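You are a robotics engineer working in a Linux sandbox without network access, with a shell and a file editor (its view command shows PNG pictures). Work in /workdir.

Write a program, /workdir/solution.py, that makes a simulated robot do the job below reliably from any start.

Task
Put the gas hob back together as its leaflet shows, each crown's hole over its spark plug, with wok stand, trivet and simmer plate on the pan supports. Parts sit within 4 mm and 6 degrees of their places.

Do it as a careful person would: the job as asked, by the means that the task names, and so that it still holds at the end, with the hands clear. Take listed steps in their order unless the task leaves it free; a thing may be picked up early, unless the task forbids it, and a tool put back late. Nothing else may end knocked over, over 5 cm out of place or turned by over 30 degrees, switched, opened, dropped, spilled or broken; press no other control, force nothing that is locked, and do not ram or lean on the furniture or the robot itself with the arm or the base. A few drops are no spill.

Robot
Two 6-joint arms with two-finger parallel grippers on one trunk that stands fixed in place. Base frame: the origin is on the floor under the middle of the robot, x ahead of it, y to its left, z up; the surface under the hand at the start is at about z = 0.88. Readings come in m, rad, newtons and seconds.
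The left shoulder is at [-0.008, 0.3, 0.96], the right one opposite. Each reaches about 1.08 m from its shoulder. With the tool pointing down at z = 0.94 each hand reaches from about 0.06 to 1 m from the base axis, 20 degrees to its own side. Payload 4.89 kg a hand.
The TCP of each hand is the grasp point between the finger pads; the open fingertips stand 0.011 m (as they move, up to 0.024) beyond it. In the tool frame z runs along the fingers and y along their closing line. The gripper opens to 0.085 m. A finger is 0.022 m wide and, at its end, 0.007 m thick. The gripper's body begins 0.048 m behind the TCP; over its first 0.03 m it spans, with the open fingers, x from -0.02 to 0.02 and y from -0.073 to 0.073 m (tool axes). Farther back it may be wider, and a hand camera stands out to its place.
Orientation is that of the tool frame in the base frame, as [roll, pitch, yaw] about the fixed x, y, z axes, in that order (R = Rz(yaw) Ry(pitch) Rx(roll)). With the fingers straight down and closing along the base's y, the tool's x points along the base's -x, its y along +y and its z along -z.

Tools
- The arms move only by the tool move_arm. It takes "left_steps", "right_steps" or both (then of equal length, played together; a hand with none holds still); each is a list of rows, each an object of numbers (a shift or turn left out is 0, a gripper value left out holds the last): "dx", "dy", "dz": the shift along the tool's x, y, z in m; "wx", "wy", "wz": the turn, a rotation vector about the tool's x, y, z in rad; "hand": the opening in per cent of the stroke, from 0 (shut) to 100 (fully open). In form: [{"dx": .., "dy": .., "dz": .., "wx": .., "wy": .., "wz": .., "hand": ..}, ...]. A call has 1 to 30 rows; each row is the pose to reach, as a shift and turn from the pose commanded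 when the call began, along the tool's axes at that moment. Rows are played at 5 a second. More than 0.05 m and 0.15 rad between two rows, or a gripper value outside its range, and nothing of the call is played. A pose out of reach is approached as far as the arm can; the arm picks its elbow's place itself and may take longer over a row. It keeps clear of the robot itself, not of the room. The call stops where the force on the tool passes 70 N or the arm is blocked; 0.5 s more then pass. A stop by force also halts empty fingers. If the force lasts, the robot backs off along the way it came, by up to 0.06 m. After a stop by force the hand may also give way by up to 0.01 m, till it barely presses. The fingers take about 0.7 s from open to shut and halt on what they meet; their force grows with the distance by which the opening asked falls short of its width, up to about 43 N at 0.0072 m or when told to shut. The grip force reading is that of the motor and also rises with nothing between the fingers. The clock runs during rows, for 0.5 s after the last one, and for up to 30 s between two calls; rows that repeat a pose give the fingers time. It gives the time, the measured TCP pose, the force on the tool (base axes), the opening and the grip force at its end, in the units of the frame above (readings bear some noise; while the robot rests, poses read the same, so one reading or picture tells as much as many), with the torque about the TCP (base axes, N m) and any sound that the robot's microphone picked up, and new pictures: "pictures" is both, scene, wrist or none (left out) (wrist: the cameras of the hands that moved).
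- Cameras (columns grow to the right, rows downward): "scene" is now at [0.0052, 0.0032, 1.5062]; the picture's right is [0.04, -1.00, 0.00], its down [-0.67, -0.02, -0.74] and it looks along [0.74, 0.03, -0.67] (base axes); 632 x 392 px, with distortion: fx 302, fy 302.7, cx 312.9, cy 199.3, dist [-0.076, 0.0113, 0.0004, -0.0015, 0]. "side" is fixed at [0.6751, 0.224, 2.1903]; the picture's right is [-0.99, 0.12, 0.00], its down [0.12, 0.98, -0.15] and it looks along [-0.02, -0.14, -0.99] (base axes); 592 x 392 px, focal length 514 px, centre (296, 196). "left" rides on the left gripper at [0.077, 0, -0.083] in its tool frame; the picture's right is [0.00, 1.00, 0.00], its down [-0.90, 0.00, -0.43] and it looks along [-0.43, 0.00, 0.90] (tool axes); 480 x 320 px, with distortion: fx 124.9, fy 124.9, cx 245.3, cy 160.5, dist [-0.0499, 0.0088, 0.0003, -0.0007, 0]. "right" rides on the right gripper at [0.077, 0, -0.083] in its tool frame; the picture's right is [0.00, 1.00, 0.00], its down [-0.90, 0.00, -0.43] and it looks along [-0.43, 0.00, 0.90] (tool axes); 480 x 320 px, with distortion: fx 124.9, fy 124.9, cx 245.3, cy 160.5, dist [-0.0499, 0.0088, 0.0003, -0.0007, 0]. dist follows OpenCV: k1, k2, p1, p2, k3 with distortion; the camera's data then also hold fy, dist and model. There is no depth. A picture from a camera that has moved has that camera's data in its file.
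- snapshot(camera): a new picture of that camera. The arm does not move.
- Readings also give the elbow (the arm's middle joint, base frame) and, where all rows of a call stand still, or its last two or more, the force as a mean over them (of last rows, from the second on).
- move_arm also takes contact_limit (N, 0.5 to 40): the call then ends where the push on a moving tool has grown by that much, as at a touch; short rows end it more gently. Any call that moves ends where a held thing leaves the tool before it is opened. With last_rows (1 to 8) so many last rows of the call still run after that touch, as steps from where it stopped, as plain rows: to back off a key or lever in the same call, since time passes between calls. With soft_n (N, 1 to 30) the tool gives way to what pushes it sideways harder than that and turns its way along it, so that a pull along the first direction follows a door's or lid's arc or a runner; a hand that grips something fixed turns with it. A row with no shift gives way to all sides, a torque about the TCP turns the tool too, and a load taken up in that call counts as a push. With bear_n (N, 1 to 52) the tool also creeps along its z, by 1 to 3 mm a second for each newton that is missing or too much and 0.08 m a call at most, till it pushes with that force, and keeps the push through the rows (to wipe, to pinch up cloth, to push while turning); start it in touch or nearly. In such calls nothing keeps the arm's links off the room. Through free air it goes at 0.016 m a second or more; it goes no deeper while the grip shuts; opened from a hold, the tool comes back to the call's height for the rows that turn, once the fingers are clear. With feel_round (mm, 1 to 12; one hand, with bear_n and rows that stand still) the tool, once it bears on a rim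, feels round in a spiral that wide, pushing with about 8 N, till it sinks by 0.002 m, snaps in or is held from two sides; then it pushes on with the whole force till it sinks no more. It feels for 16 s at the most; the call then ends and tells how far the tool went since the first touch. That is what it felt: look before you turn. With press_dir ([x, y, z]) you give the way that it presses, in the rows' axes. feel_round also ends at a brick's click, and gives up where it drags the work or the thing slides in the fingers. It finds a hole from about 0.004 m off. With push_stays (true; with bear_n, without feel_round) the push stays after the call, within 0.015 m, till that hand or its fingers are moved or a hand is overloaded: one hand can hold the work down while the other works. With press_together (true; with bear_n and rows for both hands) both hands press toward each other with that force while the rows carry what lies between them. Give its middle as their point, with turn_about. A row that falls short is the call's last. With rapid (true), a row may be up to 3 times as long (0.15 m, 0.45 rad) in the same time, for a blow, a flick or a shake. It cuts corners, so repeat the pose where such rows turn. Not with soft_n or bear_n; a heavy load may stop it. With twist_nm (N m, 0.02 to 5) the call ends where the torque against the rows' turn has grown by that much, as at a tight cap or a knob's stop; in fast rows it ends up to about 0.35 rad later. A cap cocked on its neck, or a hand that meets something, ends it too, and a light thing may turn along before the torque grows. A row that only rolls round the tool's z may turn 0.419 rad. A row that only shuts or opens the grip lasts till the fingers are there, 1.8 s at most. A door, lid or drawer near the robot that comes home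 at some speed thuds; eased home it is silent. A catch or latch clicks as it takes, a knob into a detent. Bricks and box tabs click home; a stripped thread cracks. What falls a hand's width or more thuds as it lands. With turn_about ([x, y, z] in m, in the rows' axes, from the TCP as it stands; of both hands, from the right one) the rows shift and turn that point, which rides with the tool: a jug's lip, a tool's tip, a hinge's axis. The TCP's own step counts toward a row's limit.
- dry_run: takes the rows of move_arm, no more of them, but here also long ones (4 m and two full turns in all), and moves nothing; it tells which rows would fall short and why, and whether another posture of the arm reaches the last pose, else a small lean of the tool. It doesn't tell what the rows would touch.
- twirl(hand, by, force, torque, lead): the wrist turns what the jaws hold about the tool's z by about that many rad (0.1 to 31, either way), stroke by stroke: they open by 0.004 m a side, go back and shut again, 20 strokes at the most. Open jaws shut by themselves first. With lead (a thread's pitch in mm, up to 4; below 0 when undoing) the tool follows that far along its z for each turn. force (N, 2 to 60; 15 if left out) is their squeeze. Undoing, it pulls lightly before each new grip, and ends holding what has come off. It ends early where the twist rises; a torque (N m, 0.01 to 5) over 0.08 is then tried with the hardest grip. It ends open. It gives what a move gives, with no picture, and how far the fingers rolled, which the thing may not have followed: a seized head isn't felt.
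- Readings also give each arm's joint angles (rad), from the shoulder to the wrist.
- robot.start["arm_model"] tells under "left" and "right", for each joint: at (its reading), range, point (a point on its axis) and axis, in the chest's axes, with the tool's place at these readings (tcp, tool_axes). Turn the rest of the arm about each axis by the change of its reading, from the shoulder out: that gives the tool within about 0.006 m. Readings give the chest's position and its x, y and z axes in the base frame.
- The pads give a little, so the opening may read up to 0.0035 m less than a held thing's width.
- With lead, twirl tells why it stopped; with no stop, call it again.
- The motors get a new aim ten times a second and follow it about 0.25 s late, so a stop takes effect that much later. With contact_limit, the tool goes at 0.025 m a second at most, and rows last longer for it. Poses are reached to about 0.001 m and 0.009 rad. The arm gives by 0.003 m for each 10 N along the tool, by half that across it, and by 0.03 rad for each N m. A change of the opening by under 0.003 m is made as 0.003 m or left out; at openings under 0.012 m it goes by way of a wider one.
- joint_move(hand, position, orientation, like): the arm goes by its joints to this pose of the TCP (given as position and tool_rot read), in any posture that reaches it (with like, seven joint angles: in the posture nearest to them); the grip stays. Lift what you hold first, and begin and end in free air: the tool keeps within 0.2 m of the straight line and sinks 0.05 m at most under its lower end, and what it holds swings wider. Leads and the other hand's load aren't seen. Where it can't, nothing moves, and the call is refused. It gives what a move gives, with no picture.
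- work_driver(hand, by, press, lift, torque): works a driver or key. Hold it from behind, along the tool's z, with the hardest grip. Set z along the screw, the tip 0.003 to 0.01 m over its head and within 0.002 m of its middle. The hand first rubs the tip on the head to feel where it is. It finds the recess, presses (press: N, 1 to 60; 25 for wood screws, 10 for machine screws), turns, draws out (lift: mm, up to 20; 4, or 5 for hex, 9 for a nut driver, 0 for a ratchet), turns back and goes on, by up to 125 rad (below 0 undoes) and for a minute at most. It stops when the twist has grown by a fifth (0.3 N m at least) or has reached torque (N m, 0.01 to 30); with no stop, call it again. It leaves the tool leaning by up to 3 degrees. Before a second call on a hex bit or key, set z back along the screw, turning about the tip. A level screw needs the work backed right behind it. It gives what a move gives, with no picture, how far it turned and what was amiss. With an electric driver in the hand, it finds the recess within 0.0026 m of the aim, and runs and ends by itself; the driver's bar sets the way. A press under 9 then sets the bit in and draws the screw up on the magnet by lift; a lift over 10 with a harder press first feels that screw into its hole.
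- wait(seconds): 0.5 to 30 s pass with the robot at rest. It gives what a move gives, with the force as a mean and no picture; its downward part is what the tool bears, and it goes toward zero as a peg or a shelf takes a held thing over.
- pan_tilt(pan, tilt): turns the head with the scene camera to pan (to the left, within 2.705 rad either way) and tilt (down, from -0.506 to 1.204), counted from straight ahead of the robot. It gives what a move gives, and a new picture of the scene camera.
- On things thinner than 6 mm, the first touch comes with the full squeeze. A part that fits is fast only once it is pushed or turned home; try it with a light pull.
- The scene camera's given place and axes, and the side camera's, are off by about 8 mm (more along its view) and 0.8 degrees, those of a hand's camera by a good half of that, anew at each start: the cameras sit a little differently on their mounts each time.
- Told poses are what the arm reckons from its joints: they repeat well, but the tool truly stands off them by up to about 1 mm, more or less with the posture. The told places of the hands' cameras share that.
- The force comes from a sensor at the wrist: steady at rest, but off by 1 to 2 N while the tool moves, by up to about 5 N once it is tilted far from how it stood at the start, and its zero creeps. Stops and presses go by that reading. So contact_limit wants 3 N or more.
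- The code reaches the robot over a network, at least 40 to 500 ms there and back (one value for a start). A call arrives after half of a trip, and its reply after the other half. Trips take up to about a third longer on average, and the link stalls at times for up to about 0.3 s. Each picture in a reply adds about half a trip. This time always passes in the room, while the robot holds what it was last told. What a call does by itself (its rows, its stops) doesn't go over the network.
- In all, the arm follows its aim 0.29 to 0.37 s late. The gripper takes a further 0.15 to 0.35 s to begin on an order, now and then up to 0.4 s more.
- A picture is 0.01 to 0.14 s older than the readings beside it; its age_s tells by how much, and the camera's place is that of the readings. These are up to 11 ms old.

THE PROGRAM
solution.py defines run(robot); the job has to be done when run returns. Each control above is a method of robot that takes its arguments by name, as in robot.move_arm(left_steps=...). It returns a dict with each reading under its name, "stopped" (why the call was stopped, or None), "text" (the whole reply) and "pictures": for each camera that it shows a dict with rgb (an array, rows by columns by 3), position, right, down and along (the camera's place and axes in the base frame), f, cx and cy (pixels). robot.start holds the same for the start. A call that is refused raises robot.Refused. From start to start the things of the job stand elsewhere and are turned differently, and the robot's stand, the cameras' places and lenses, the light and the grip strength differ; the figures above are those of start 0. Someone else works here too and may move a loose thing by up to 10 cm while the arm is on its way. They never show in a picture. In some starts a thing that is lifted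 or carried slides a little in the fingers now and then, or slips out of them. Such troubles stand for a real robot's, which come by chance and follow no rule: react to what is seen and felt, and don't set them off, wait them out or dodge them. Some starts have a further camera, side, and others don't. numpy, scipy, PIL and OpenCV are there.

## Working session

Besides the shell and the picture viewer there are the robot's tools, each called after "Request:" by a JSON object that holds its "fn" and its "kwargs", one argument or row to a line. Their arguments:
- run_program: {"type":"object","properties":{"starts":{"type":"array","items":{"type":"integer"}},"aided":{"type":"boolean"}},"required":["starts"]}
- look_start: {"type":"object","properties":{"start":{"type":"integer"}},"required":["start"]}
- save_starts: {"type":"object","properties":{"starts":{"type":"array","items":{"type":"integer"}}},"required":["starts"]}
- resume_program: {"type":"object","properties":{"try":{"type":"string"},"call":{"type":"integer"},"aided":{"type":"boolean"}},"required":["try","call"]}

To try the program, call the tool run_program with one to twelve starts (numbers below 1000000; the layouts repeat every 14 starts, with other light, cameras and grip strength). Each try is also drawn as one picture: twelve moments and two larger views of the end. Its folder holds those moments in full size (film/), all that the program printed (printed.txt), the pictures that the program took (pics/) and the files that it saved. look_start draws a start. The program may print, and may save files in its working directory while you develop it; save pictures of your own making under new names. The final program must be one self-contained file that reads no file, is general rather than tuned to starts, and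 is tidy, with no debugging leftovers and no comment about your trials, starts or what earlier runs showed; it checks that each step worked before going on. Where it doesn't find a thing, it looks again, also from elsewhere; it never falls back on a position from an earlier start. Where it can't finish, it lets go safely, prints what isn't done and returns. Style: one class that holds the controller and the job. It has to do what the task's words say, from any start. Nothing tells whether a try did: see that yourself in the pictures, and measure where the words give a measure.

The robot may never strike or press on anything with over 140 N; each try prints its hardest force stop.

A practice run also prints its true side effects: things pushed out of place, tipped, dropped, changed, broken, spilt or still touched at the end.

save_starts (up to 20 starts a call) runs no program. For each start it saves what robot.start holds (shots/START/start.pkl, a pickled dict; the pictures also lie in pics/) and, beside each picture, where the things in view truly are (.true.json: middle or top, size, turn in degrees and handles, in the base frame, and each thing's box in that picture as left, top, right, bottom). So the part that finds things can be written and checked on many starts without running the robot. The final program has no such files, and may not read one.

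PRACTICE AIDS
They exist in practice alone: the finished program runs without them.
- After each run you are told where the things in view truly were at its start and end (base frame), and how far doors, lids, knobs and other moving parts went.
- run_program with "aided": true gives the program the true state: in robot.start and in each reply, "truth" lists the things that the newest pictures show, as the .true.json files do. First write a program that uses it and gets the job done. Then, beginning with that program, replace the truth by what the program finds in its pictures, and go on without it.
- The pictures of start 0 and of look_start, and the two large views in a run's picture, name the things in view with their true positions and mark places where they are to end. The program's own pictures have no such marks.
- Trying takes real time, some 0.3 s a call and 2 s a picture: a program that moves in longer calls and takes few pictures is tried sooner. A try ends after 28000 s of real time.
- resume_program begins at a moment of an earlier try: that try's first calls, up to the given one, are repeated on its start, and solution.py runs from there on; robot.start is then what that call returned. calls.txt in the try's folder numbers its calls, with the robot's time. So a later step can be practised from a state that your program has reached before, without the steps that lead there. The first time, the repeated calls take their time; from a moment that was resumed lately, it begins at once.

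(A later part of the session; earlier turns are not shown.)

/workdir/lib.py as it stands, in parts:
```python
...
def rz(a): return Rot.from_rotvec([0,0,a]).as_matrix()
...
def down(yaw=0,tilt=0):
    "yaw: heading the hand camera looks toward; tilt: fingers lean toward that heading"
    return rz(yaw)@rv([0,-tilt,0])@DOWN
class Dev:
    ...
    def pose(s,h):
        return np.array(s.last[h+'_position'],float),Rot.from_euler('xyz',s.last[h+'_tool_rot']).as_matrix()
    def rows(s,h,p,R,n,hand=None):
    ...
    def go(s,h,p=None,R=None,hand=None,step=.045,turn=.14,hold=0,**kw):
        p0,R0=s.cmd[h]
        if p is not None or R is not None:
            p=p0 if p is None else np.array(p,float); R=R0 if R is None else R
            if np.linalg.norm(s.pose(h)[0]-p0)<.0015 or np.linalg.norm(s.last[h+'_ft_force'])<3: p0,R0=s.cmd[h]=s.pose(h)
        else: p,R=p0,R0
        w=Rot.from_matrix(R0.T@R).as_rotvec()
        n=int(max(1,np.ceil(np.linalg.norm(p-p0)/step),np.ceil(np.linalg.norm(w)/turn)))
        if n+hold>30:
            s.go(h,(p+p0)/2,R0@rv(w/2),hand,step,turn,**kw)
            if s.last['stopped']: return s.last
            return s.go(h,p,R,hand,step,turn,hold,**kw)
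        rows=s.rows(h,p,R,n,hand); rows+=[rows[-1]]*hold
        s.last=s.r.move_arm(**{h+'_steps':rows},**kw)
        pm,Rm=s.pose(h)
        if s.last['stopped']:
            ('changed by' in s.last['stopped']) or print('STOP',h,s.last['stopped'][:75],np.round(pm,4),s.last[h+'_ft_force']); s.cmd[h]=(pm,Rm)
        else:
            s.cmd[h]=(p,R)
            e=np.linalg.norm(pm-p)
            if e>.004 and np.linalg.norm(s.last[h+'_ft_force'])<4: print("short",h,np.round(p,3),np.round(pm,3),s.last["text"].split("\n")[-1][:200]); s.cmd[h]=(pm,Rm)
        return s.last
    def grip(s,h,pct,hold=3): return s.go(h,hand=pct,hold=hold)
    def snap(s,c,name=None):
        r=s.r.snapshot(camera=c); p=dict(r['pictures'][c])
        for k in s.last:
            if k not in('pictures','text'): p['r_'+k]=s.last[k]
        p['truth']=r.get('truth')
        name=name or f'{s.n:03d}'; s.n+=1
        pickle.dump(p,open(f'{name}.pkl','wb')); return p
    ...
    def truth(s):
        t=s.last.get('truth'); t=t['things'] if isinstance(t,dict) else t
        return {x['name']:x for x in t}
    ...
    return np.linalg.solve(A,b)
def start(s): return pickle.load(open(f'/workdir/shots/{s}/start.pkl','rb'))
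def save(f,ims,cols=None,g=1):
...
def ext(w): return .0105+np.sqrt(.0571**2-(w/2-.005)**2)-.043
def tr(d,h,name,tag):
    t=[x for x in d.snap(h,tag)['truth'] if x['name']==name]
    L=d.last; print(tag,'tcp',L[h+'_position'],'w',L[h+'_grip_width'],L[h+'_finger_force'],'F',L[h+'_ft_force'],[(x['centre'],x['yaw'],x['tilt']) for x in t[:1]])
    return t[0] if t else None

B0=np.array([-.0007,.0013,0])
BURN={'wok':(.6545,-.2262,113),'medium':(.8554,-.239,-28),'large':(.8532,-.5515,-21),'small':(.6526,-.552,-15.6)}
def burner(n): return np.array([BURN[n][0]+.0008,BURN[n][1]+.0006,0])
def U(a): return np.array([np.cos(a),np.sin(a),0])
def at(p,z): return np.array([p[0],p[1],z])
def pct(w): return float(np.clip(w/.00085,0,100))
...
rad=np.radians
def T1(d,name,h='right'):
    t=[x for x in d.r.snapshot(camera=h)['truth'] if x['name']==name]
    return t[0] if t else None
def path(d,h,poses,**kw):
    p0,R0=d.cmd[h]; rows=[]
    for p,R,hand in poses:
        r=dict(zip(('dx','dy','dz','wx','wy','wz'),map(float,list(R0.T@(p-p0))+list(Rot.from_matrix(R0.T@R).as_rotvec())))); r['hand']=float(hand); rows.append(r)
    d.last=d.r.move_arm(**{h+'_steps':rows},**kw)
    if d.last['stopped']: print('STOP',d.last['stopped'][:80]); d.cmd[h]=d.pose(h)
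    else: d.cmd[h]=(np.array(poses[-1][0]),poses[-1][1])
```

```bash
cd /workdir
cat > solution.py <<'EOF'
import sys,os; sys.path.insert(0,'/workdir')
from lib import *
def run(robot):
    d=Dev(robot); T=d.truth(); h='right'
    d.go('left',[.3,.35,1.3],down(0))
    def st(tag,name):
        L=d.last; t=d.truth().get(name) or T1(d,name,h) or {}; print(tag,L[h+'_position'],L[h+'_grip_width'],L[h+'_ft_force'],t.get('centre'),t.get('yaw'),t.get('tilt')); return t
    def feel(R):
        p0,R0=d.cmd[h]; d.last=robot.move_arm(right_steps=[dict(dx=0)]*3,bear_n=8,feel_round=4,press_dir=list(R0.T@[0,0,-1.])); d.cmd[h]=d.pose(h); print('FEEL',d.last['stopped'],d.last['text'][:300].replace('\n','|'))
    # large crown
    name='large burner crown'; c=np.array(T[name]['centre'])+B0; y0=rad(T[name]['yaw']); yaw=rad(45); beta=rad(10); back=.013
    R=down(yaw-np.pi,-beta); k=R@[-.011,0,.0108]; p=c-back*U(yaw); z0=.8974-back*np.tan(beta)
    d.go(h,[.6,-.05,1.1],down(-1.2)); d.go(h,[.72,.05,1.0],R,hand=100); d.go(h,at(p,.91)-k,R); d.go(h,at(p,.90)-k,R); d.go(h,at(p,z0-.020)-k,R,step=.004,hold=1); st('wedge',name)
    off=at(c,.88)-d.pose(h)[0]
    d.go(h,at(p,.93)-k,R,step=.01)
    b=burner('large'); turn=rad(BURN['large'][2])-y0; R2=rz(turn)@R; off=rz(turn)@off
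    d.go(h,[.75,-.15,.95],rz(turn/2)@R); d.go(h,at(b,.92)-off,R2); b=b+[0,.002,0]
    d.go(h,at(b,.905)-off,R2); d.go(h,at(b,.88)-off,R2,step=.002,contact_limit=4); st('touch',name)
    feel(R2); st('felt',name)
    p=d.pose(h)[0]
    for s in (.004,.008,.012,.016,.025):
        d.go(h,p-U(yaw+turn)*s,R2,step=.002,hold=1); st(f'out{s}',name)
    d.go(h,at(p-U(yaw+turn)*.025,.97),R2); tr(d,h,name,'end')
    # small crown
    name='small burner crown'; c=np.array(T[name]['centre'])+B0; y0=rad(T[name]['yaw']); R=down(.3)
    d.go(h,at(c,1.0),R,hand=pct(.065)); d.go(h,at(c,.93),R); d.go(h,at(c,.889+ext(.047)),R,step=.005); d.grip(h,0)
    d.go(h,at(c,.97),R); b=burner('small'); R2=down(.3+rad(BURN['small'][2])-y0); b2=b+[.002,.001,0]
    d.go(h,at(b2,.945),R2); d.go(h,at(b2,.933),R2); d.go(h,at(b2,.90),R2,step=.002,contact_limit=3); st('touch',name); feel(R2); st('felt',name)
    d.grip(h,pct(.065)); d.go(h,at(b,.96),R2,hand=pct(.075)); st('s_end',name)
    # small cap
    name='small burner cap'; w=.0531; c=np.array(T[name]['centre'])+B0; R=down(rad(-20))
    d.go(h,at(c,.98),R,hand=pct(w+.007)); d.go(h,at(c,.91),R); p=at(c,.8805+ext(w)); d.go(h,p,R,step=.004); d.go(h,p,R); d.grip(h,pct(w-.004)); st('c_shut',name)
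    d.go(h,at(c,.95),R,step=.006); d.go(h,at(b,.95),R,step=.03); st('c_over',name)
    for off in (0,.002,.003,.005,.008,-.002,-.003):
        q=b+[off,0,0]; d.go(h,at(q,.935),R,step=.01); d.go(h,at(q,.91),R,step=.002,contact_limit=3); st(f'cap{off}',name); d.go(h,at(q,.935),R,step=.01)
    d.go(h,at(b,.935),R); d.go(h,at(b,.91),R,step=.002,contact_limit=3); d.grip(h,pct(.07)); d.go(h,at(b,.95),R); tr(d,h,name,'c_end')
    # medium cap out of the way
    name='medium burner cap'; w=.0735; c=np.array(T[name]['centre'])+B0; R=down(rad(-70))
    d.go(h,at(c,.98),R,hand=pct(w+.007)); d.go(h,at(c,.91),R); p=at(c,.8805+ext(w)); d.go(h,p,R,step=.004); d.go(h,p,R); d.grip(h,pct(w-.004)); st('m_shut',name)
    d.go(h,p+[0,0,.02],R,step=.005); q=np.array([.79,.075,p[2]+.001]); d.go(h,q+[0,0,.02],down(.5),step=.02); d.go(h,q,down(.5),step=.005); d.grip(h,100); d.go(h,at(q,.95),down(.5)); st('m_end',name)
    # large cap: V push to the hob edge
    name='large burner cap'; c=np.array(T[name]['centre'])+B0; R=down(rad(-90)); w=.05; edge=-.1015+.0006; back=np.sqrt(.0497**2-(w/2)**2)+.011; z=.881+ext(w)
    d.go(h,[c[0]-.005,c[1]+back+.003,.95],R,hand=pct(w)); d.go(h,[c[0]-.005,c[1]+back+.003,z],R,step=.01); d.go(h,[c[0]+.005,edge+.0497+back-.006,z],R,step=.004,contact_limit=5); t=st('pushed',name)
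    d.go(h,d.pose(h)[0]+[0,.004,.03],R); d.snap(h,'pushed')
EOF
```

```text
(no output)
```

Request:
{"fn": "run_program", "kwargs": {
  "starts": [0],
  "aided": true
}}

```text
start 0: the program ran to its end; ended at 177 s after 78 calls; force stops 0; side effects: none; picture: runs/022_start0/film.png
truly, at the start (base frame, m): medium burner crown middle [0.909, 0.172, 0.889], turned 86.0 degrees; medium burner cap middle [0.809, -0.062, 0.882], turned -90.0 degrees; wok burner crown middle [0.665, 0.255, 0.891], turned -98.0 degrees; wok centre cap middle [0.613, 0.06, 0.882], turned -90.0 degrees; wok burner ring middle [0.615, -0.028, 0.883], turned -90.0 degrees; large burner crown middle [0.795, 0.094, 0.889], turned -153.0 degrees; large burner cap middle [0.738, -0.013, 0.882], turned -90.0 degrees; small burner crown middle [0.536, 0.148, 0.89], turned -10.0 degrees; small burner cap middle [0.839, -0.002, 0.882], turned -90.0 degrees; left pan support middle [1.031, -0.28, 1.077], turned -89.0 degrees; right pan support middle [1.031, -0.56, 1.078], turned -90.0 degrees; wok stand middle [0.4, 0.252, 0.901], turned -77.0 degrees; brass trivet middle [0.454, 0.015, 0.888], turned -93.0 degrees; simmer plate middle [0.364, 0.103, 0.89], turned 133.0 degrees
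truly, at the end (base frame, m): medium burner crown middle [0.909, 0.172, 0.889], turned 86.0 degrees; medium burner cap middle [0.792, 0.07, 0.882], turned 9.0 degrees; wok burner crown middle [0.665, 0.255, 0.891], turned -98.0 degrees; wok centre cap middle [0.613, 0.06, 0.882], turned -90.0 degrees; wok burner ring middle [0.615, -0.028, 0.883], turned -90.0 degrees; large burner crown middle [0.855, -0.551, 0.9], turned -20.0 degrees; large burner cap middle [0.737, -0.014, 0.882], turned -90.0 degrees; small burner crown middle [0.653, -0.552, 0.897], turned -16.0 degrees; small burner cap middle [0.838, -0.004, 0.882], turned -89.0 degrees; left pan support middle [1.031, -0.28, 1.077], turned -89.0 degrees; right pan support middle [1.031, -0.56, 1.078], turned -90.0 degrees; wok stand middle [0.4, 0.252, 0.901], turned -77.0 degrees; brass trivet middle [0.454, 0.015, 0.888], turned -93.0 degrees; simmer plate middle [0.364, 0.103, 0.89], turned 133.0 degrees; soap bar middle [0.659, 0.143, 0.893], turned -36.0 degrees; steel wool scourer middle [0.786, 0.182, 0.896]
truly, parts that move: top pan unit pan drawer slides from 0 (shut) to 475 (open) mm: 0 at the start, 0 to 0 on the way, 0 at the end; gas cock turns from 90 (shut) to 0 (open) degrees: 90 at the start, 90 to 90 on the way, 90 at the end; large burner knob turns from 0 (shut) to 270 (open) degrees: 0 at the start, 0 to 0 on the way, 0 at the end; small burner knob turns from 0 (shut) to 270 (open) degrees: 0 at the start, 0 to 0 on the way, 0 at the end
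.0, 1.52, 0.988, 1.571, 
felt [0.857, -0.5506, 0.918] 0.0855 [0.2, -0.4, 1.3] [0.853, -0.552, 0.9] -21.0 0
out0.004 [0.8612, -0.5505, 0.9181] 0.0852 [0.6, 0.1, 0.8] [0.855, -0.551, 0.9] -20.0 0
out0.008 [0.8652, -0.552, 0.9176] 0.0852 [0.4, 0.1, 0.6] [0.855, -0.552, 0.9] -21.0 0
out0.012 [0.8685, -0.5506, 0.9176] 0.0852 [-0.2, -0.1, 0.3] [0.855, -0.551, 0.9] -20.0 0
out0.016 [0.8734, -0.5517, 0.9184] 0.0852 [0.8, 0.7, 0.0] [0.855, -0.551, 0.9] -20.0 0
out0.025 [0.8813, -0.5514, 0.9183] 0.0852 [0.2, 0.4, 0.1] [0.855, -0.551, 0.9] -20.0 0
end tcp [0.8823, -0.5522, 0.9696] w 0.0852 0.1 F [0.4, 0.7, 0.3] [([0.855, -0.551, 0.9], -20.0, 0)]
touch [0.6558, -0.5505, 0.9185] 0.0477 [-0.2, 0.2, 0.9] [0.655, -0.552, 0.897] -16.0 0
FEEL stopped in row 3 (right hand): it sank and bears again, or is held from two sides; the commanded pose is now the measured one time: 70.8|left_position: [0.2998, 0.35, 1.2998]|left_tool_rot: [3.142, 0.0, 3.14]|left_ft_force: [-0.3, 0.5, -0.4]|left_mean force: [-0.09, 0.19, 0.09]|left_ft_torque: [-0.07, -0.04, -0.01]|left_grip_width: 0.0852|left_finger_force: 0.0|left_joint angles: [-0.281, -0.534, 0.0, 1.52, 0.988, 1.571, -
felt [0.6534, -0.5515, 0.9183] 0.0477 [0.6, 0.2, -0.8] [0.653, -0.553, 0.897] -15.0 0
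s_end [0.6532, -0.5517, 0.9601] 0.0753 [-0.3, 0.8, 0.3] [0.653, -0.552, 0.897] -15.0 0
c_shut [0.8377, -0.0013, 0.905] 0.0501 [-2.5, -0.8, 8.9] [0.838, -0.004, 0.882] -89.0 0
c_over [0.6533, -0.5522, 0.9497] 0.0492 [0.2, 0.0, -0.1] [0.838, -0.004, 0.882] -89.0 0
cap0 [0.6539, -0.5515, 0.9109] 0.0492 [-0.4, 0.2, 0.7] [0.838, -0.004, 0.882] -89.0 0
cap0.002 [0.6553, -0.5514, 0.9111] 0.0492 [0.6, 0.1, 0.6] [0.838, -0.004, 0.882] -89.0 0
cap0.003 [0.6563, -0.5512, 0.9108] 0.0495 [0.1, -0.4, 1.4] [0.838, -0.004, 0.882] -89.0 0
cap0.005 [0.6584, -0.5512, 0.9109] 0.0492 [-0.5, 0.1, 0.6] [0.838, -0.004, 0.882] -89.0 0
cap0.008 [0.6615, -0.5517, 0.911] 0.0492 [1.0, -0.2, 0.3] [0.838, -0.004, 0.882] -89.0 0
cap-0.002 [0.6515, -0.5521, 0.9108] 0.0492 [-0.2, 0.3, 1.2] [0.838, -0.004, 0.882] -89.0 0
cap-0.003 [0.6503, -0.5513, 0.9111] 0.0492 [0.5, 0.2, 0.6] [0.838, -0.004, 0.882] -89.0 0
c_end tcp [0.6532, -0.5508, 0.9492] w 0.0705 0.0 F [0.1, 0.1, -0.2] [([0.838, -0.004, 0.882], -89.0, 0)]
m_shut [0.8091, -0.0602, 0.8955] 0.0741 [0.6, -0.5, 0.1] [0.81, -0.061, 0.883] -90.0 0
m_end [0.7894, 0.0751, 0.9496] 0.0852 [-0.4, -0.4, -0.1] [0.791, 0.074, 0.882] 8.0 0
pushed [0.7334, 0.0421, 0.9052] 0.0504 [0.1, -0.9, 3.0] [0.737, -0.014, 0.882] -90.0 0
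```

```bash
cd /workdir; head -16 runs/022_start0/printed.txt | cut -c1-420; tail -2 runs/022_start0/calls.txt
```

```text
wedge [0.7922, 0.0924, 0.9066] 0.0864 [-5.6, -1.1, 30.5] [0.795, 0.094, 0.889] -153.0 0
touch [0.8579, -0.5496, 0.9234] 0.0864 [0.5, 0.0, 0.9] [0.855, -0.551, 0.906] -21.0 0
FEEL stopped in row 3 (right hand): it sank and bears again, or is held from two sides; the commanded pose is now the measured one time: 34.8|left_position: [0.2997, 0.3501, 1.2999]|left_tool_rot: [3.142, 0.0, 3.14]|left_ft_force: [0.0, 0.2, -0.1]|left_mean force: [-0.08, -0.02, -0.11]|left_ft_torque: [-0.02, 0.01, 0.01]|left_grip_width: 0.0852|left_finger_force: 0.1|left_joint angles: [-0.281, -0.534, 0.0, 1.52, 0.9
felt [0.857, -0.5506, 0.918] 0.0855 [0.2, -0.4, 1.3] [0.853, -0.552, 0.9] -21.0 0
out0.004 [0.8612, -0.5505, 0.9181] 0.0852 [0.6, 0.1, 0.8] [0.855, -0.551, 0.9] -20.0 0
out0.008 [0.8652, -0.552, 0.9176] 0.0852 [0.4, 0.1, 0.6] [0.855, -0.552, 0.9] -21.0 0
out0.012 [0.8685, -0.5506, 0.9176] 0.0852 [-0.2, -0.1, 0.3] [0.855, -0.551, 0.9] -20.0 0
out0.016 [0.8734, -0.5517, 0.9184] 0.0852 [0.8, 0.7, 0.0] [0.855, -0.551, 0.9] -20.0 0
out0.025 [0.8813, -0.5514, 0.9183] 0.0852 [0.2, 0.4, 0.1] [0.855, -0.551, 0.9] -20.0 0
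end tcp [0.8823, -0.5522, 0.9696] w 0.0852 0.1 F [0.4, 0.7, 0.3] [([0.855, -0.551, 0.9], -20.0, 0)]
touch [0.6558, -0.5505, 0.9185] 0.0477 [-0.2, 0.2, 0.9] [0.655, -0.552, 0.897] -16.0 0
FEEL stopped in row 3 (right hand): it sank and bears again, or is held from two sides; the commanded pose is now the measured one time: 70.8|left_position: [0.2998, 0.35, 1.2998]|left_tool_rot: [3.142, 0.0, 3.14]|left_ft_force: [-0.3, 0.5, -0.4]|left_mean force: [-0.09, 0.19, 0.09]|left_ft_torque: [-0.07, -0.04, -0.01]|left_grip_width: 0.0852|left_finger_force: 0.0|left_joint angles: [-0.281, -0.534, 0.0, 1.52, 0.98
felt [0.6534, -0.5515, 0.9183] 0.0477 [0.6, 0.2, -0.8] [0.653, -0.553, 0.897] -15.0 0
s_end [0.6532, -0.5517, 0.9601] 0.0753 [-0.3, 0.8, 0.3] [0.653, -0.552, 0.897] -15.0 0
c_shut [0.8377, -0.0013, 0.905] 0.0501 [-2.5, -0.8, 8.9] [0.838, -0.004, 0.882] -89.0 0
c_over [0.6533, -0.5522, 0.9497] 0.0492 [0.2, 0.0, -0.1] [0.838, -0.004, 0.882] -89.0 0
77 176.4 s move_arm
78 176.7 s snapshot
```

```bash
cd /workdir && ls && cat lib.py && cat cal.py
```

```text
__pycache__
cal.py
leaf_fit.pkl
leaf_top.npy
lib.py
m0right.npy
mont.py
pics
runs
shots
solution.py
start0
t1.py
t2.py
t3.py
tab.py
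v
import numpy as np, cv2, pickle, os
from scipy.spatial.transform import Rotation as Rot
def rz(a): return Rot.from_rotvec([0,0,a]).as_matrix()
def rv(v): return Rot.from_rotvec(v).as_matrix()
DOWN=np.diag([-1.,1,-1])
def down(yaw=0,tilt=0):
    "yaw: heading the hand camera looks toward; tilt: fingers lean toward that heading"
    return rz(yaw)@rv([0,-tilt,0])@DOWN
class Dev:
    def __init__(s,robot):
        s.r=robot; s.last=robot.start; s.cmd={}; s.n=0; s.log=[]
        for h in ('left','right'): s.cmd[h]=s.pose(h)
    def pose(s,h):
        return np.array(s.last[h+'_position'],float),Rot.from_euler('xyz',s.last[h+'_tool_rot']).as_matrix()
    def rows(s,h,p,R,n,hand=None):
        p0,R0=s.cmd[h]; d=R0.T@(np.array(p)-p0); w=Rot.from_matrix(R0.T@R).as_rotvec()
        out=[]
        for i in range(1,n+1):
            a=i/n; r=dict(zip(('dx','dy','dz','wx','wy','wz'),map(float,list(d*a)+list(w*a))))
            if hand is not None: r['hand']=float(hand)
            out.append(r)
        return out
    def go(s,h,p=None,R=None,hand=None,step=.045,turn=.14,hold=0,**kw):
        p0,R0=s.cmd[h]
        if p is not None or R is not None:
            p=p0 if p is None else np.array(p,float); R=R0 if R is None else R
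            if np.linalg.norm(s.pose(h)[0]-p0)<.0015 or np.linalg.norm(s.last[h+'_ft_force'])<3: p0,R0=s.cmd[h]=s.pose(h)
        else: p,R=p0,R0
        w=Rot.from_matrix(R0.T@R).as_rotvec()
        n=int(max(1,np.ceil(np.linalg.norm(p-p0)/step),np.ceil(np.linalg.norm(w)/turn)))
        if n+hold>30:
            s.go(h,(p+p0)/2,R0@rv(w/2),hand,step,turn,**kw)
            if s.last['stopped']: return s.last
            return s.go(h,p,R,hand,step,turn,hold,**kw)
        rows=s.rows(h,p,R,n,hand); rows+=[rows[-1]]*hold
        s.last=s.r.move_arm(**{h+'_steps':rows},**kw)
        pm,Rm=s.pose(h)
        if s.last['stopped']:
            ('changed by' in s.last['stopped']) or print('STOP',h,s.last['stopped'][:75],np.round(pm,4),s.last[h+'_ft_force']); s.cmd[h]=(pm,Rm)
        else:
            s.cmd[h]=(p,R)
            e=np.linalg.norm(pm-p)
            if e>.004 and np.linalg.norm(s.last[h+'_ft_force'])<4: print("short",h,np.round(p,3),np.round(pm,3),s.last["text"].split("\n")[-1][:200]); s.cmd[h]=(pm,Rm)
        return s.last
    def grip(s,h,pct,hold=3): return s.go(h,hand=pct,hold=hold)
    def snap(s,c,name=None):
        r=s.r.snapshot(camera=c); p=dict(r['pictures'][c])
        for k in s.last:
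            if k not in('pictures','text'): p['r_'+k]=s.last[k]
        p['truth']=r.get('truth')
        name=name or f'{s.n:03d}'; s.n+=1
        pickle.dump(p,open(f'{name}.pkl','wb')); return p
    def camat(s,h,target,dist,along,up=(0,0,1)):
        "tool pose that puts the hand camera at dist from target looking along"
        a=np.array(along,float); a/=np.linalg.norm(a); u=np.array(up,float); u=u-a*(u@a); u/=np.linalg.norm(u)
        C=np.column_stack([np.cross(u,a),u,a])  # right, down(=up: picture is upside down), along
        T=np.column_stack([[0,1,0],[-.9027,0,-.4303],[-.4303,0,.9027]])
        R=C@T.T; u_,_,v_=np.linalg.svd(R); R=u_@v_
        return np.array(target)-a*dist-R@np.array([.077,0,-.083]),R
    def truth(s):
        t=s.last.get('truth'); t=t['things'] if isinstance(t,dict) else t
        return {x['name']:x for x in t}
class Pic:
    def __init__(s,p):
        if isinstance(p,str): p=pickle.load(open(p,'rb'))
        s.d=p; s.rgb=p['rgb']; s.p=np.array(p['position'],float)
        u,_,v=np.linalg.svd(np.column_stack([p['right'],p['down'],p['along']])); s.R=u@v
        s.f=np.array([p['f'],p.get('fy',p['f'])]); s.c=np.array([p['cx'],p['cy']]); s.k=np.array(p.get('dist',np.zeros(5)),float)
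    def proj(s,P):
        q=(np.asarray(P,float)-s.p)@s.R; x=q[...,0]/q[...,2]; y=q[...,1]/q[...,2]; r=x*x+y*y; k=s.k
        g=1+k[0]*r+k[1]*r*r+k[4]*r**3
        uv=np.stack([x*g+2*k[2]*x*y+k[3]*(r+2*x*x),y*g+k[2]*(r+2*y*y)+2*k[3]*x*y],-1)*s.f+s.c
        uv[q[...,2]<=0]=-1e3
        return uv
    def ray(s,uv):
        uv=np.asarray(uv,float); K=np.array([[s.f[0],0,s.c[0]],[0,s.f[1],s.c[1]],[0,0,1]])
        n=cv2.undistortPointsIter(uv.reshape(-1,1,2),K,s.k,None,None,(3,30,1e-9)).reshape(uv.shape)
        d=np.concatenate([n,np.ones(n.shape[:-1]+(1,))],-1)@s.R.T
        return d/np.linalg.norm(d,axis=-1,keepdims=True)
    def hit(s,uv,z):
        d=s.ray(uv); return s.p+d*((z-s.p[2])/d[...,2:])
    def ortho(s,c,half,res,ex=(0,-1,0),ey=(-1,0,0)):
        hx,hy=(half,half) if np.isscalar(half) else half
        a=np.arange(-hx,hx+res/2,res); b=np.arange(-hy,hy+res/2,res)
        P=np.array(c)+a[None,:,None]*np.array(ex,float)+b[:,None,None]*np.array(ey,float)
        uv=s.proj(P).astype(np.float32)
        return cv2.remap(s.rgb,uv[...,0],uv[...,1],cv2.INTER_CUBIC)
def tri(pics,uvs):
    A=np.zeros((3,3));b=np.zeros(3)
    for p,u in zip(pics,uvs):
        d=p.ray(u); M=np.eye(3)-np.outer(d,d); A+=M; b+=M@p.p
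    return np.linalg.solve(A,b)
def start(s): return pickle.load(open(f'/workdir/shots/{s}/start.pkl','rb'))
def save(f,ims,cols=None,g=1):
    if not isinstance(ims,list): ims=[ims]
    ims=[np.dstack([i]*3) if i.ndim==2 else i for i in ims]
    cols=cols or len(ims); h=max(i.shape[0] for i in ims); w=max(i.shape[1] for i in ims); rows=-(-len(ims)//cols)
    M=np.zeros((rows*h,cols*w,3),np.uint8)
    for k,im in enumerate(ims): M[k//cols*h:k//cols*h+im.shape[0],k%cols*w:k%cols*w+im.shape[1]]=np.clip(im,0,255)
    cv2.imwrite('/workdir/v/'+f+'.png',(255*(M[:,:,::-1]/255.)**g).astype(np.uint8))
class Arm:
    def __init__(s,start,h):
        m=start['arm_model'][h]; k=[0,1,3,4,5,6]; c=np.array(start['chest position'])
        s.q0=np.array(m['at'])[k]; s.lim=np.array(m['range'])[k]; s.pt=np.array(m['point'])[k]+c; s.ax=np.array(m['axis'])[k]
        s.ax/=np.linalg.norm(s.ax,axis=1)[:,None]; s.tcp=np.array(m['tcp'])+c; s.R=np.array(m['tool_axes']).T
    def fk(s,q):
        R=np.eye(3); t=np.zeros(3); P=[];A=[]
        for i in range(6):
            P.append(R@s.pt[i]+t); A.append(R@s.ax[i]); Q=cv2.Rodrigues(s.ax[i]*(q[i]-s.q0[i]))[0]
            t=t+R@(s.pt[i]-Q@s.pt[i]); R=R@Q
        return R@s.tcp+t,R@s.R,np.array(P),np.array(A)
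    def ik(s,p,R,q=None):
        q=np.array(s.q0 if q is None else q)
        for it in range(60):
            t,Q,P,A=s.fk(q); e=np.r_[p-t,.3*cv2.Rodrigues(R@Q.T)[0].ravel()]
            if np.linalg.norm(e)<2e-4: return q
            J=np.vstack([np.cross(A,t-P).T,.3*A.T]); dq=J.T@np.linalg.solve(J@J.T+1e-4*np.eye(6),e)
            q=np.clip(q+dq*min(1,.4/np.abs(dq).max()),s.lim[:,0],s.lim[:,1])
        return None
def toK(s):
    s%=14
    if s in(9,12): return rz(-np.pi/4),np.array([.1763,.1061,0])
    return np.eye(3),np.array([0,{0:0,8:0,1:.05,2:.15,5:.15,7:.15,11:.15}.get(s,.1),0])

def ext(w): return .0105+np.sqrt(.0571**2-(w/2-.005)**2)-.043
def tr(d,h,name,tag):
    t=[x for x in d.snap(h,tag)['truth'] if x['name']==name]
    L=d.last; print(tag,'tcp',L[h+'_position'],'w',L[h+'_grip_width'],L[h+'_finger_force'],'F',L[h+'_ft_force'],[(x['centre'],x['yaw'],x['tilt']) for x in t[:1]])
    return t[0] if t else None

B0=np.array([-.0007,.0013,0])
BURN={'wok':(.6545,-.2262,113),'medium':(.8554,-.239,-28),'large':(.8532,-.5515,-21),'small':(.6526,-.552,-15.6)}
def burner(n): return np.array([BURN[n][0]+.0008,BURN[n][1]+.0006,0])
def U(a): return np.array([np.cos(a),np.sin(a),0])
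def at(p,z): return np.array([p[0],p[1],z])
def pct(w): return float(np.clip(w/.00085,0,100))
def show(d,h,tag=''):
    L=d.last; print(tag,'tcp',L[h+'_position'],'w',L[h+'_grip_width'],L[h+'_finger_force'],'F',L[h+'_ft_force'],'T',L[h+'_ft_torque'])
rad=np.radians
def T1(d,name,h='right'):
    t=[x for x in d.r.snapshot(camera=h)['truth'] if x['name']==name]
    return t[0] if t else None
def path(d,h,poses,**kw):
    p0,R0=d.cmd[h]; rows=[]
    for p,R,hand in poses:
        r=dict(zip(('dx','dy','dz','wx','wy','wz'),map(float,list(R0.T@(p-p0))+list(Rot.from_matrix(R0.T@R).as_rotvec())))); r['hand']=float(hand); rows.append(r)
    d.last=d.r.move_arm(**{h+'_steps':rows},**kw)
    if d.last['stopped']: print('STOP',d.last['stopped'][:80]); d.cmd[h]=d.pose(h)
    else: d.cmd[h]=(np.array(poses[-1][0]),poses[-1][1])
from lib import *
from scipy.optimize import least_squares
from scipy.ndimage import map_coordinates, gaussian_filter1d
import copy
np.set_printoptions(precision=4,suppress=True,linewidth=150)
def tool(p,h):
    o=Pic(p.d); R=o.R@np.column_stack([[0,1,0],[-.9027,0,-.4303],[-.4303,0,.9027]]).T
    return o.p-R@[.077,0,-.083],R
def fixed(p,m):
    q=copy.copy(p); q.p=p.p+p.R@m[:3]; q.R=p.R@rv(m[3:6])
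    if len(m)>6: q.c=p.c+m[6:8]
    return q
def hidden(p,h,P,mg=.004):
    t,R=tool(p,h); w=p.d.get('r_'+h+'_grip_width',.0852)/2
    o=(p.p-t)@R; d=(P-p.p)@R; out=np.zeros(len(P),bool)
    B=[((-.011,w,-.03),(.011,w+.009,.012+.013*(1-w/.0426))),((-.02,.02,-.1),(.02,.073,-.022)),((-.036,0,-.2),(.036,.045,-.06))]
    for lo,hi in B:
        for s in (1,-1):
            S=np.array([1,s,1]); a=(np.array(lo)-mg-o*S)/(d*S); b=(np.array(hi)+mg-o*S)/(d*S)
            t0=np.minimum(a,b).max(1); t1=np.maximum(a,b).min(1); out|=(t0<t1)&(t0<1)&(t1>0)
    return out
def sil(cam,xy,n,prof):
    prof=np.array(prof); s=((cam[:2]-xy)*n).sum(1)[:,None]
    e=s+(prof[:,0]-s)*(cam[2]-.88)/(cam[2]-prof[:,1]); k=e.argmax(1)
    return np.c_[xy+n*prof[k,:1],prof[k,1]]
def edges(p,P,n,reach,pol=1):
    g=p.__dict__.setdefault('g',p.rgb.astype(np.float32).mean(2))
    T=np.c_[-n[:,1],n[:,0],0*n[:,0]]; uv=p.proj(P); t=p.proj(P+1e-3*T)-uv; nn=p.proj(P+1e-3*np.c_[n,0*n[:,0]])-uv
    m=np.c_[-t[:,1],t[:,0]]; m/=np.linalg.norm(m,axis=1)[:,None]+1e-9; m*=np.sign((m*nn).sum(1))[:,None]
    s=np.arange(-reach-2,reach+2.01,.25); X=uv[:,None]+m[:,None]*s[:,None]
    I=map_coordinates(g,[X[...,1],X[...,0]],order=1,cval=np.nan); D=gaussian_filter1d(I,2.5,axis=1,order=1)*4*pol
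    ok=np.isfinite(D).all(1); D=np.nan_to_num(D); k=D[:,8:-8].argmax(1)+8; i=np.arange(len(k)); a,b,c=D[i,k-1],D[i,k],D[i,k+1]
    ok&=(b>=a)&(b>=c)&(b>15); off=s[k]+.125*(a-c)/np.minimum(a-2*b+c,-1e-6)
    q=(P-p.p)@p.R; ok&=np.hypot(q[:,0],q[:,1])<2*q[:,2]
    return uv+m*off[:,None],m,ok
def circ(N):
    a=np.arange(N)*2*np.pi/N; return np.c_[np.cos(a),np.sin(a)]
if __name__=='__main__':
    pics=[Pic(f'runs/005_start0/cal{k:02d}.pkl') for k in range(13)]; h='right'
    discs=np.array([(.809,-.062,.037),(.613,.06,.023),(.615,-.028,.065),(.738,-.013,.0495),(.839,-.002,.027)])
    def model(x,cam):
        cx,cy,th,w,d,zt,ch=x[9:16]; D=x[16:].reshape(-1,3); Ps=[];Ns=[]; R=rz(th)[:2,:2]; u=np.linspace(-.96,.96,40)
        for n,t,a,b in [((1,0),(0,1),d,w),((-1,0),(0,1),d,w),((0,1),(1,0),w,d),((0,-1),(1,0),w,d)]:
            xy=(np.array(n)*a/2+u[:,None]*np.array(t)*b/2)@R.T+[cx,cy]; N=np.tile(R@n,(40,1)); Ps.append(sil(cam,xy,N,[(0,.88),(0,zt)])); Ns.append(N)
        for c in D:
            N=circ(40); Ps.append(sil(cam,c[:2]+N*c[2],N,[(0,.88),(0,ch)])); Ns.append(N)
        return np.vstack(Ps),np.vstack(Ns)
    x=np.r_[np.zeros(9),.72,-.39,0,.57,.46,.886,.884,discs.ravel()]
    for reach in (10,6,3,2,2):
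        obs=[]
        for p in pics:
            q=fixed(p,x[:8]); P,N=model(x,q.p); e,m,ok=edges(q,P,N,reach); ok&=~hidden(q,h,P); obs.append((e,m,ok))
        def f(x):
            r=[]
            for p,(e,m,ok) in zip(pics,obs):
                q=fixed(p,x[:8]); r.append(((q.proj(model(x,q.p)[0])-e)*m).sum(1)[ok]+x[8])
            return np.concatenate(r+[x[6:8]*(1 if reach<3 else 100)])
        s=least_squares(f,x,loss='cauchy',f_scale=reach/6,x_scale='jac'); x=s.x
        print(reach,len(s.fun),np.median(abs(s.fun)),x[:16])
    print(x[16:].reshape(-1,3)); print(discs)
    for p,(e,m,ok) in zip(pics,obs):
        q=fixed(p,x[:8]); r=((q.proj(model(x,q.p)[0])-e)*m).sum(1)[ok]+x[8]; t,R=tool(p,h); print(ok.sum(),np.round(np.median(abs(r)),2),(p.p-t)@R,(R.T@p.R)[:,2])
    np.save('m0right.npy',x[:8])
```

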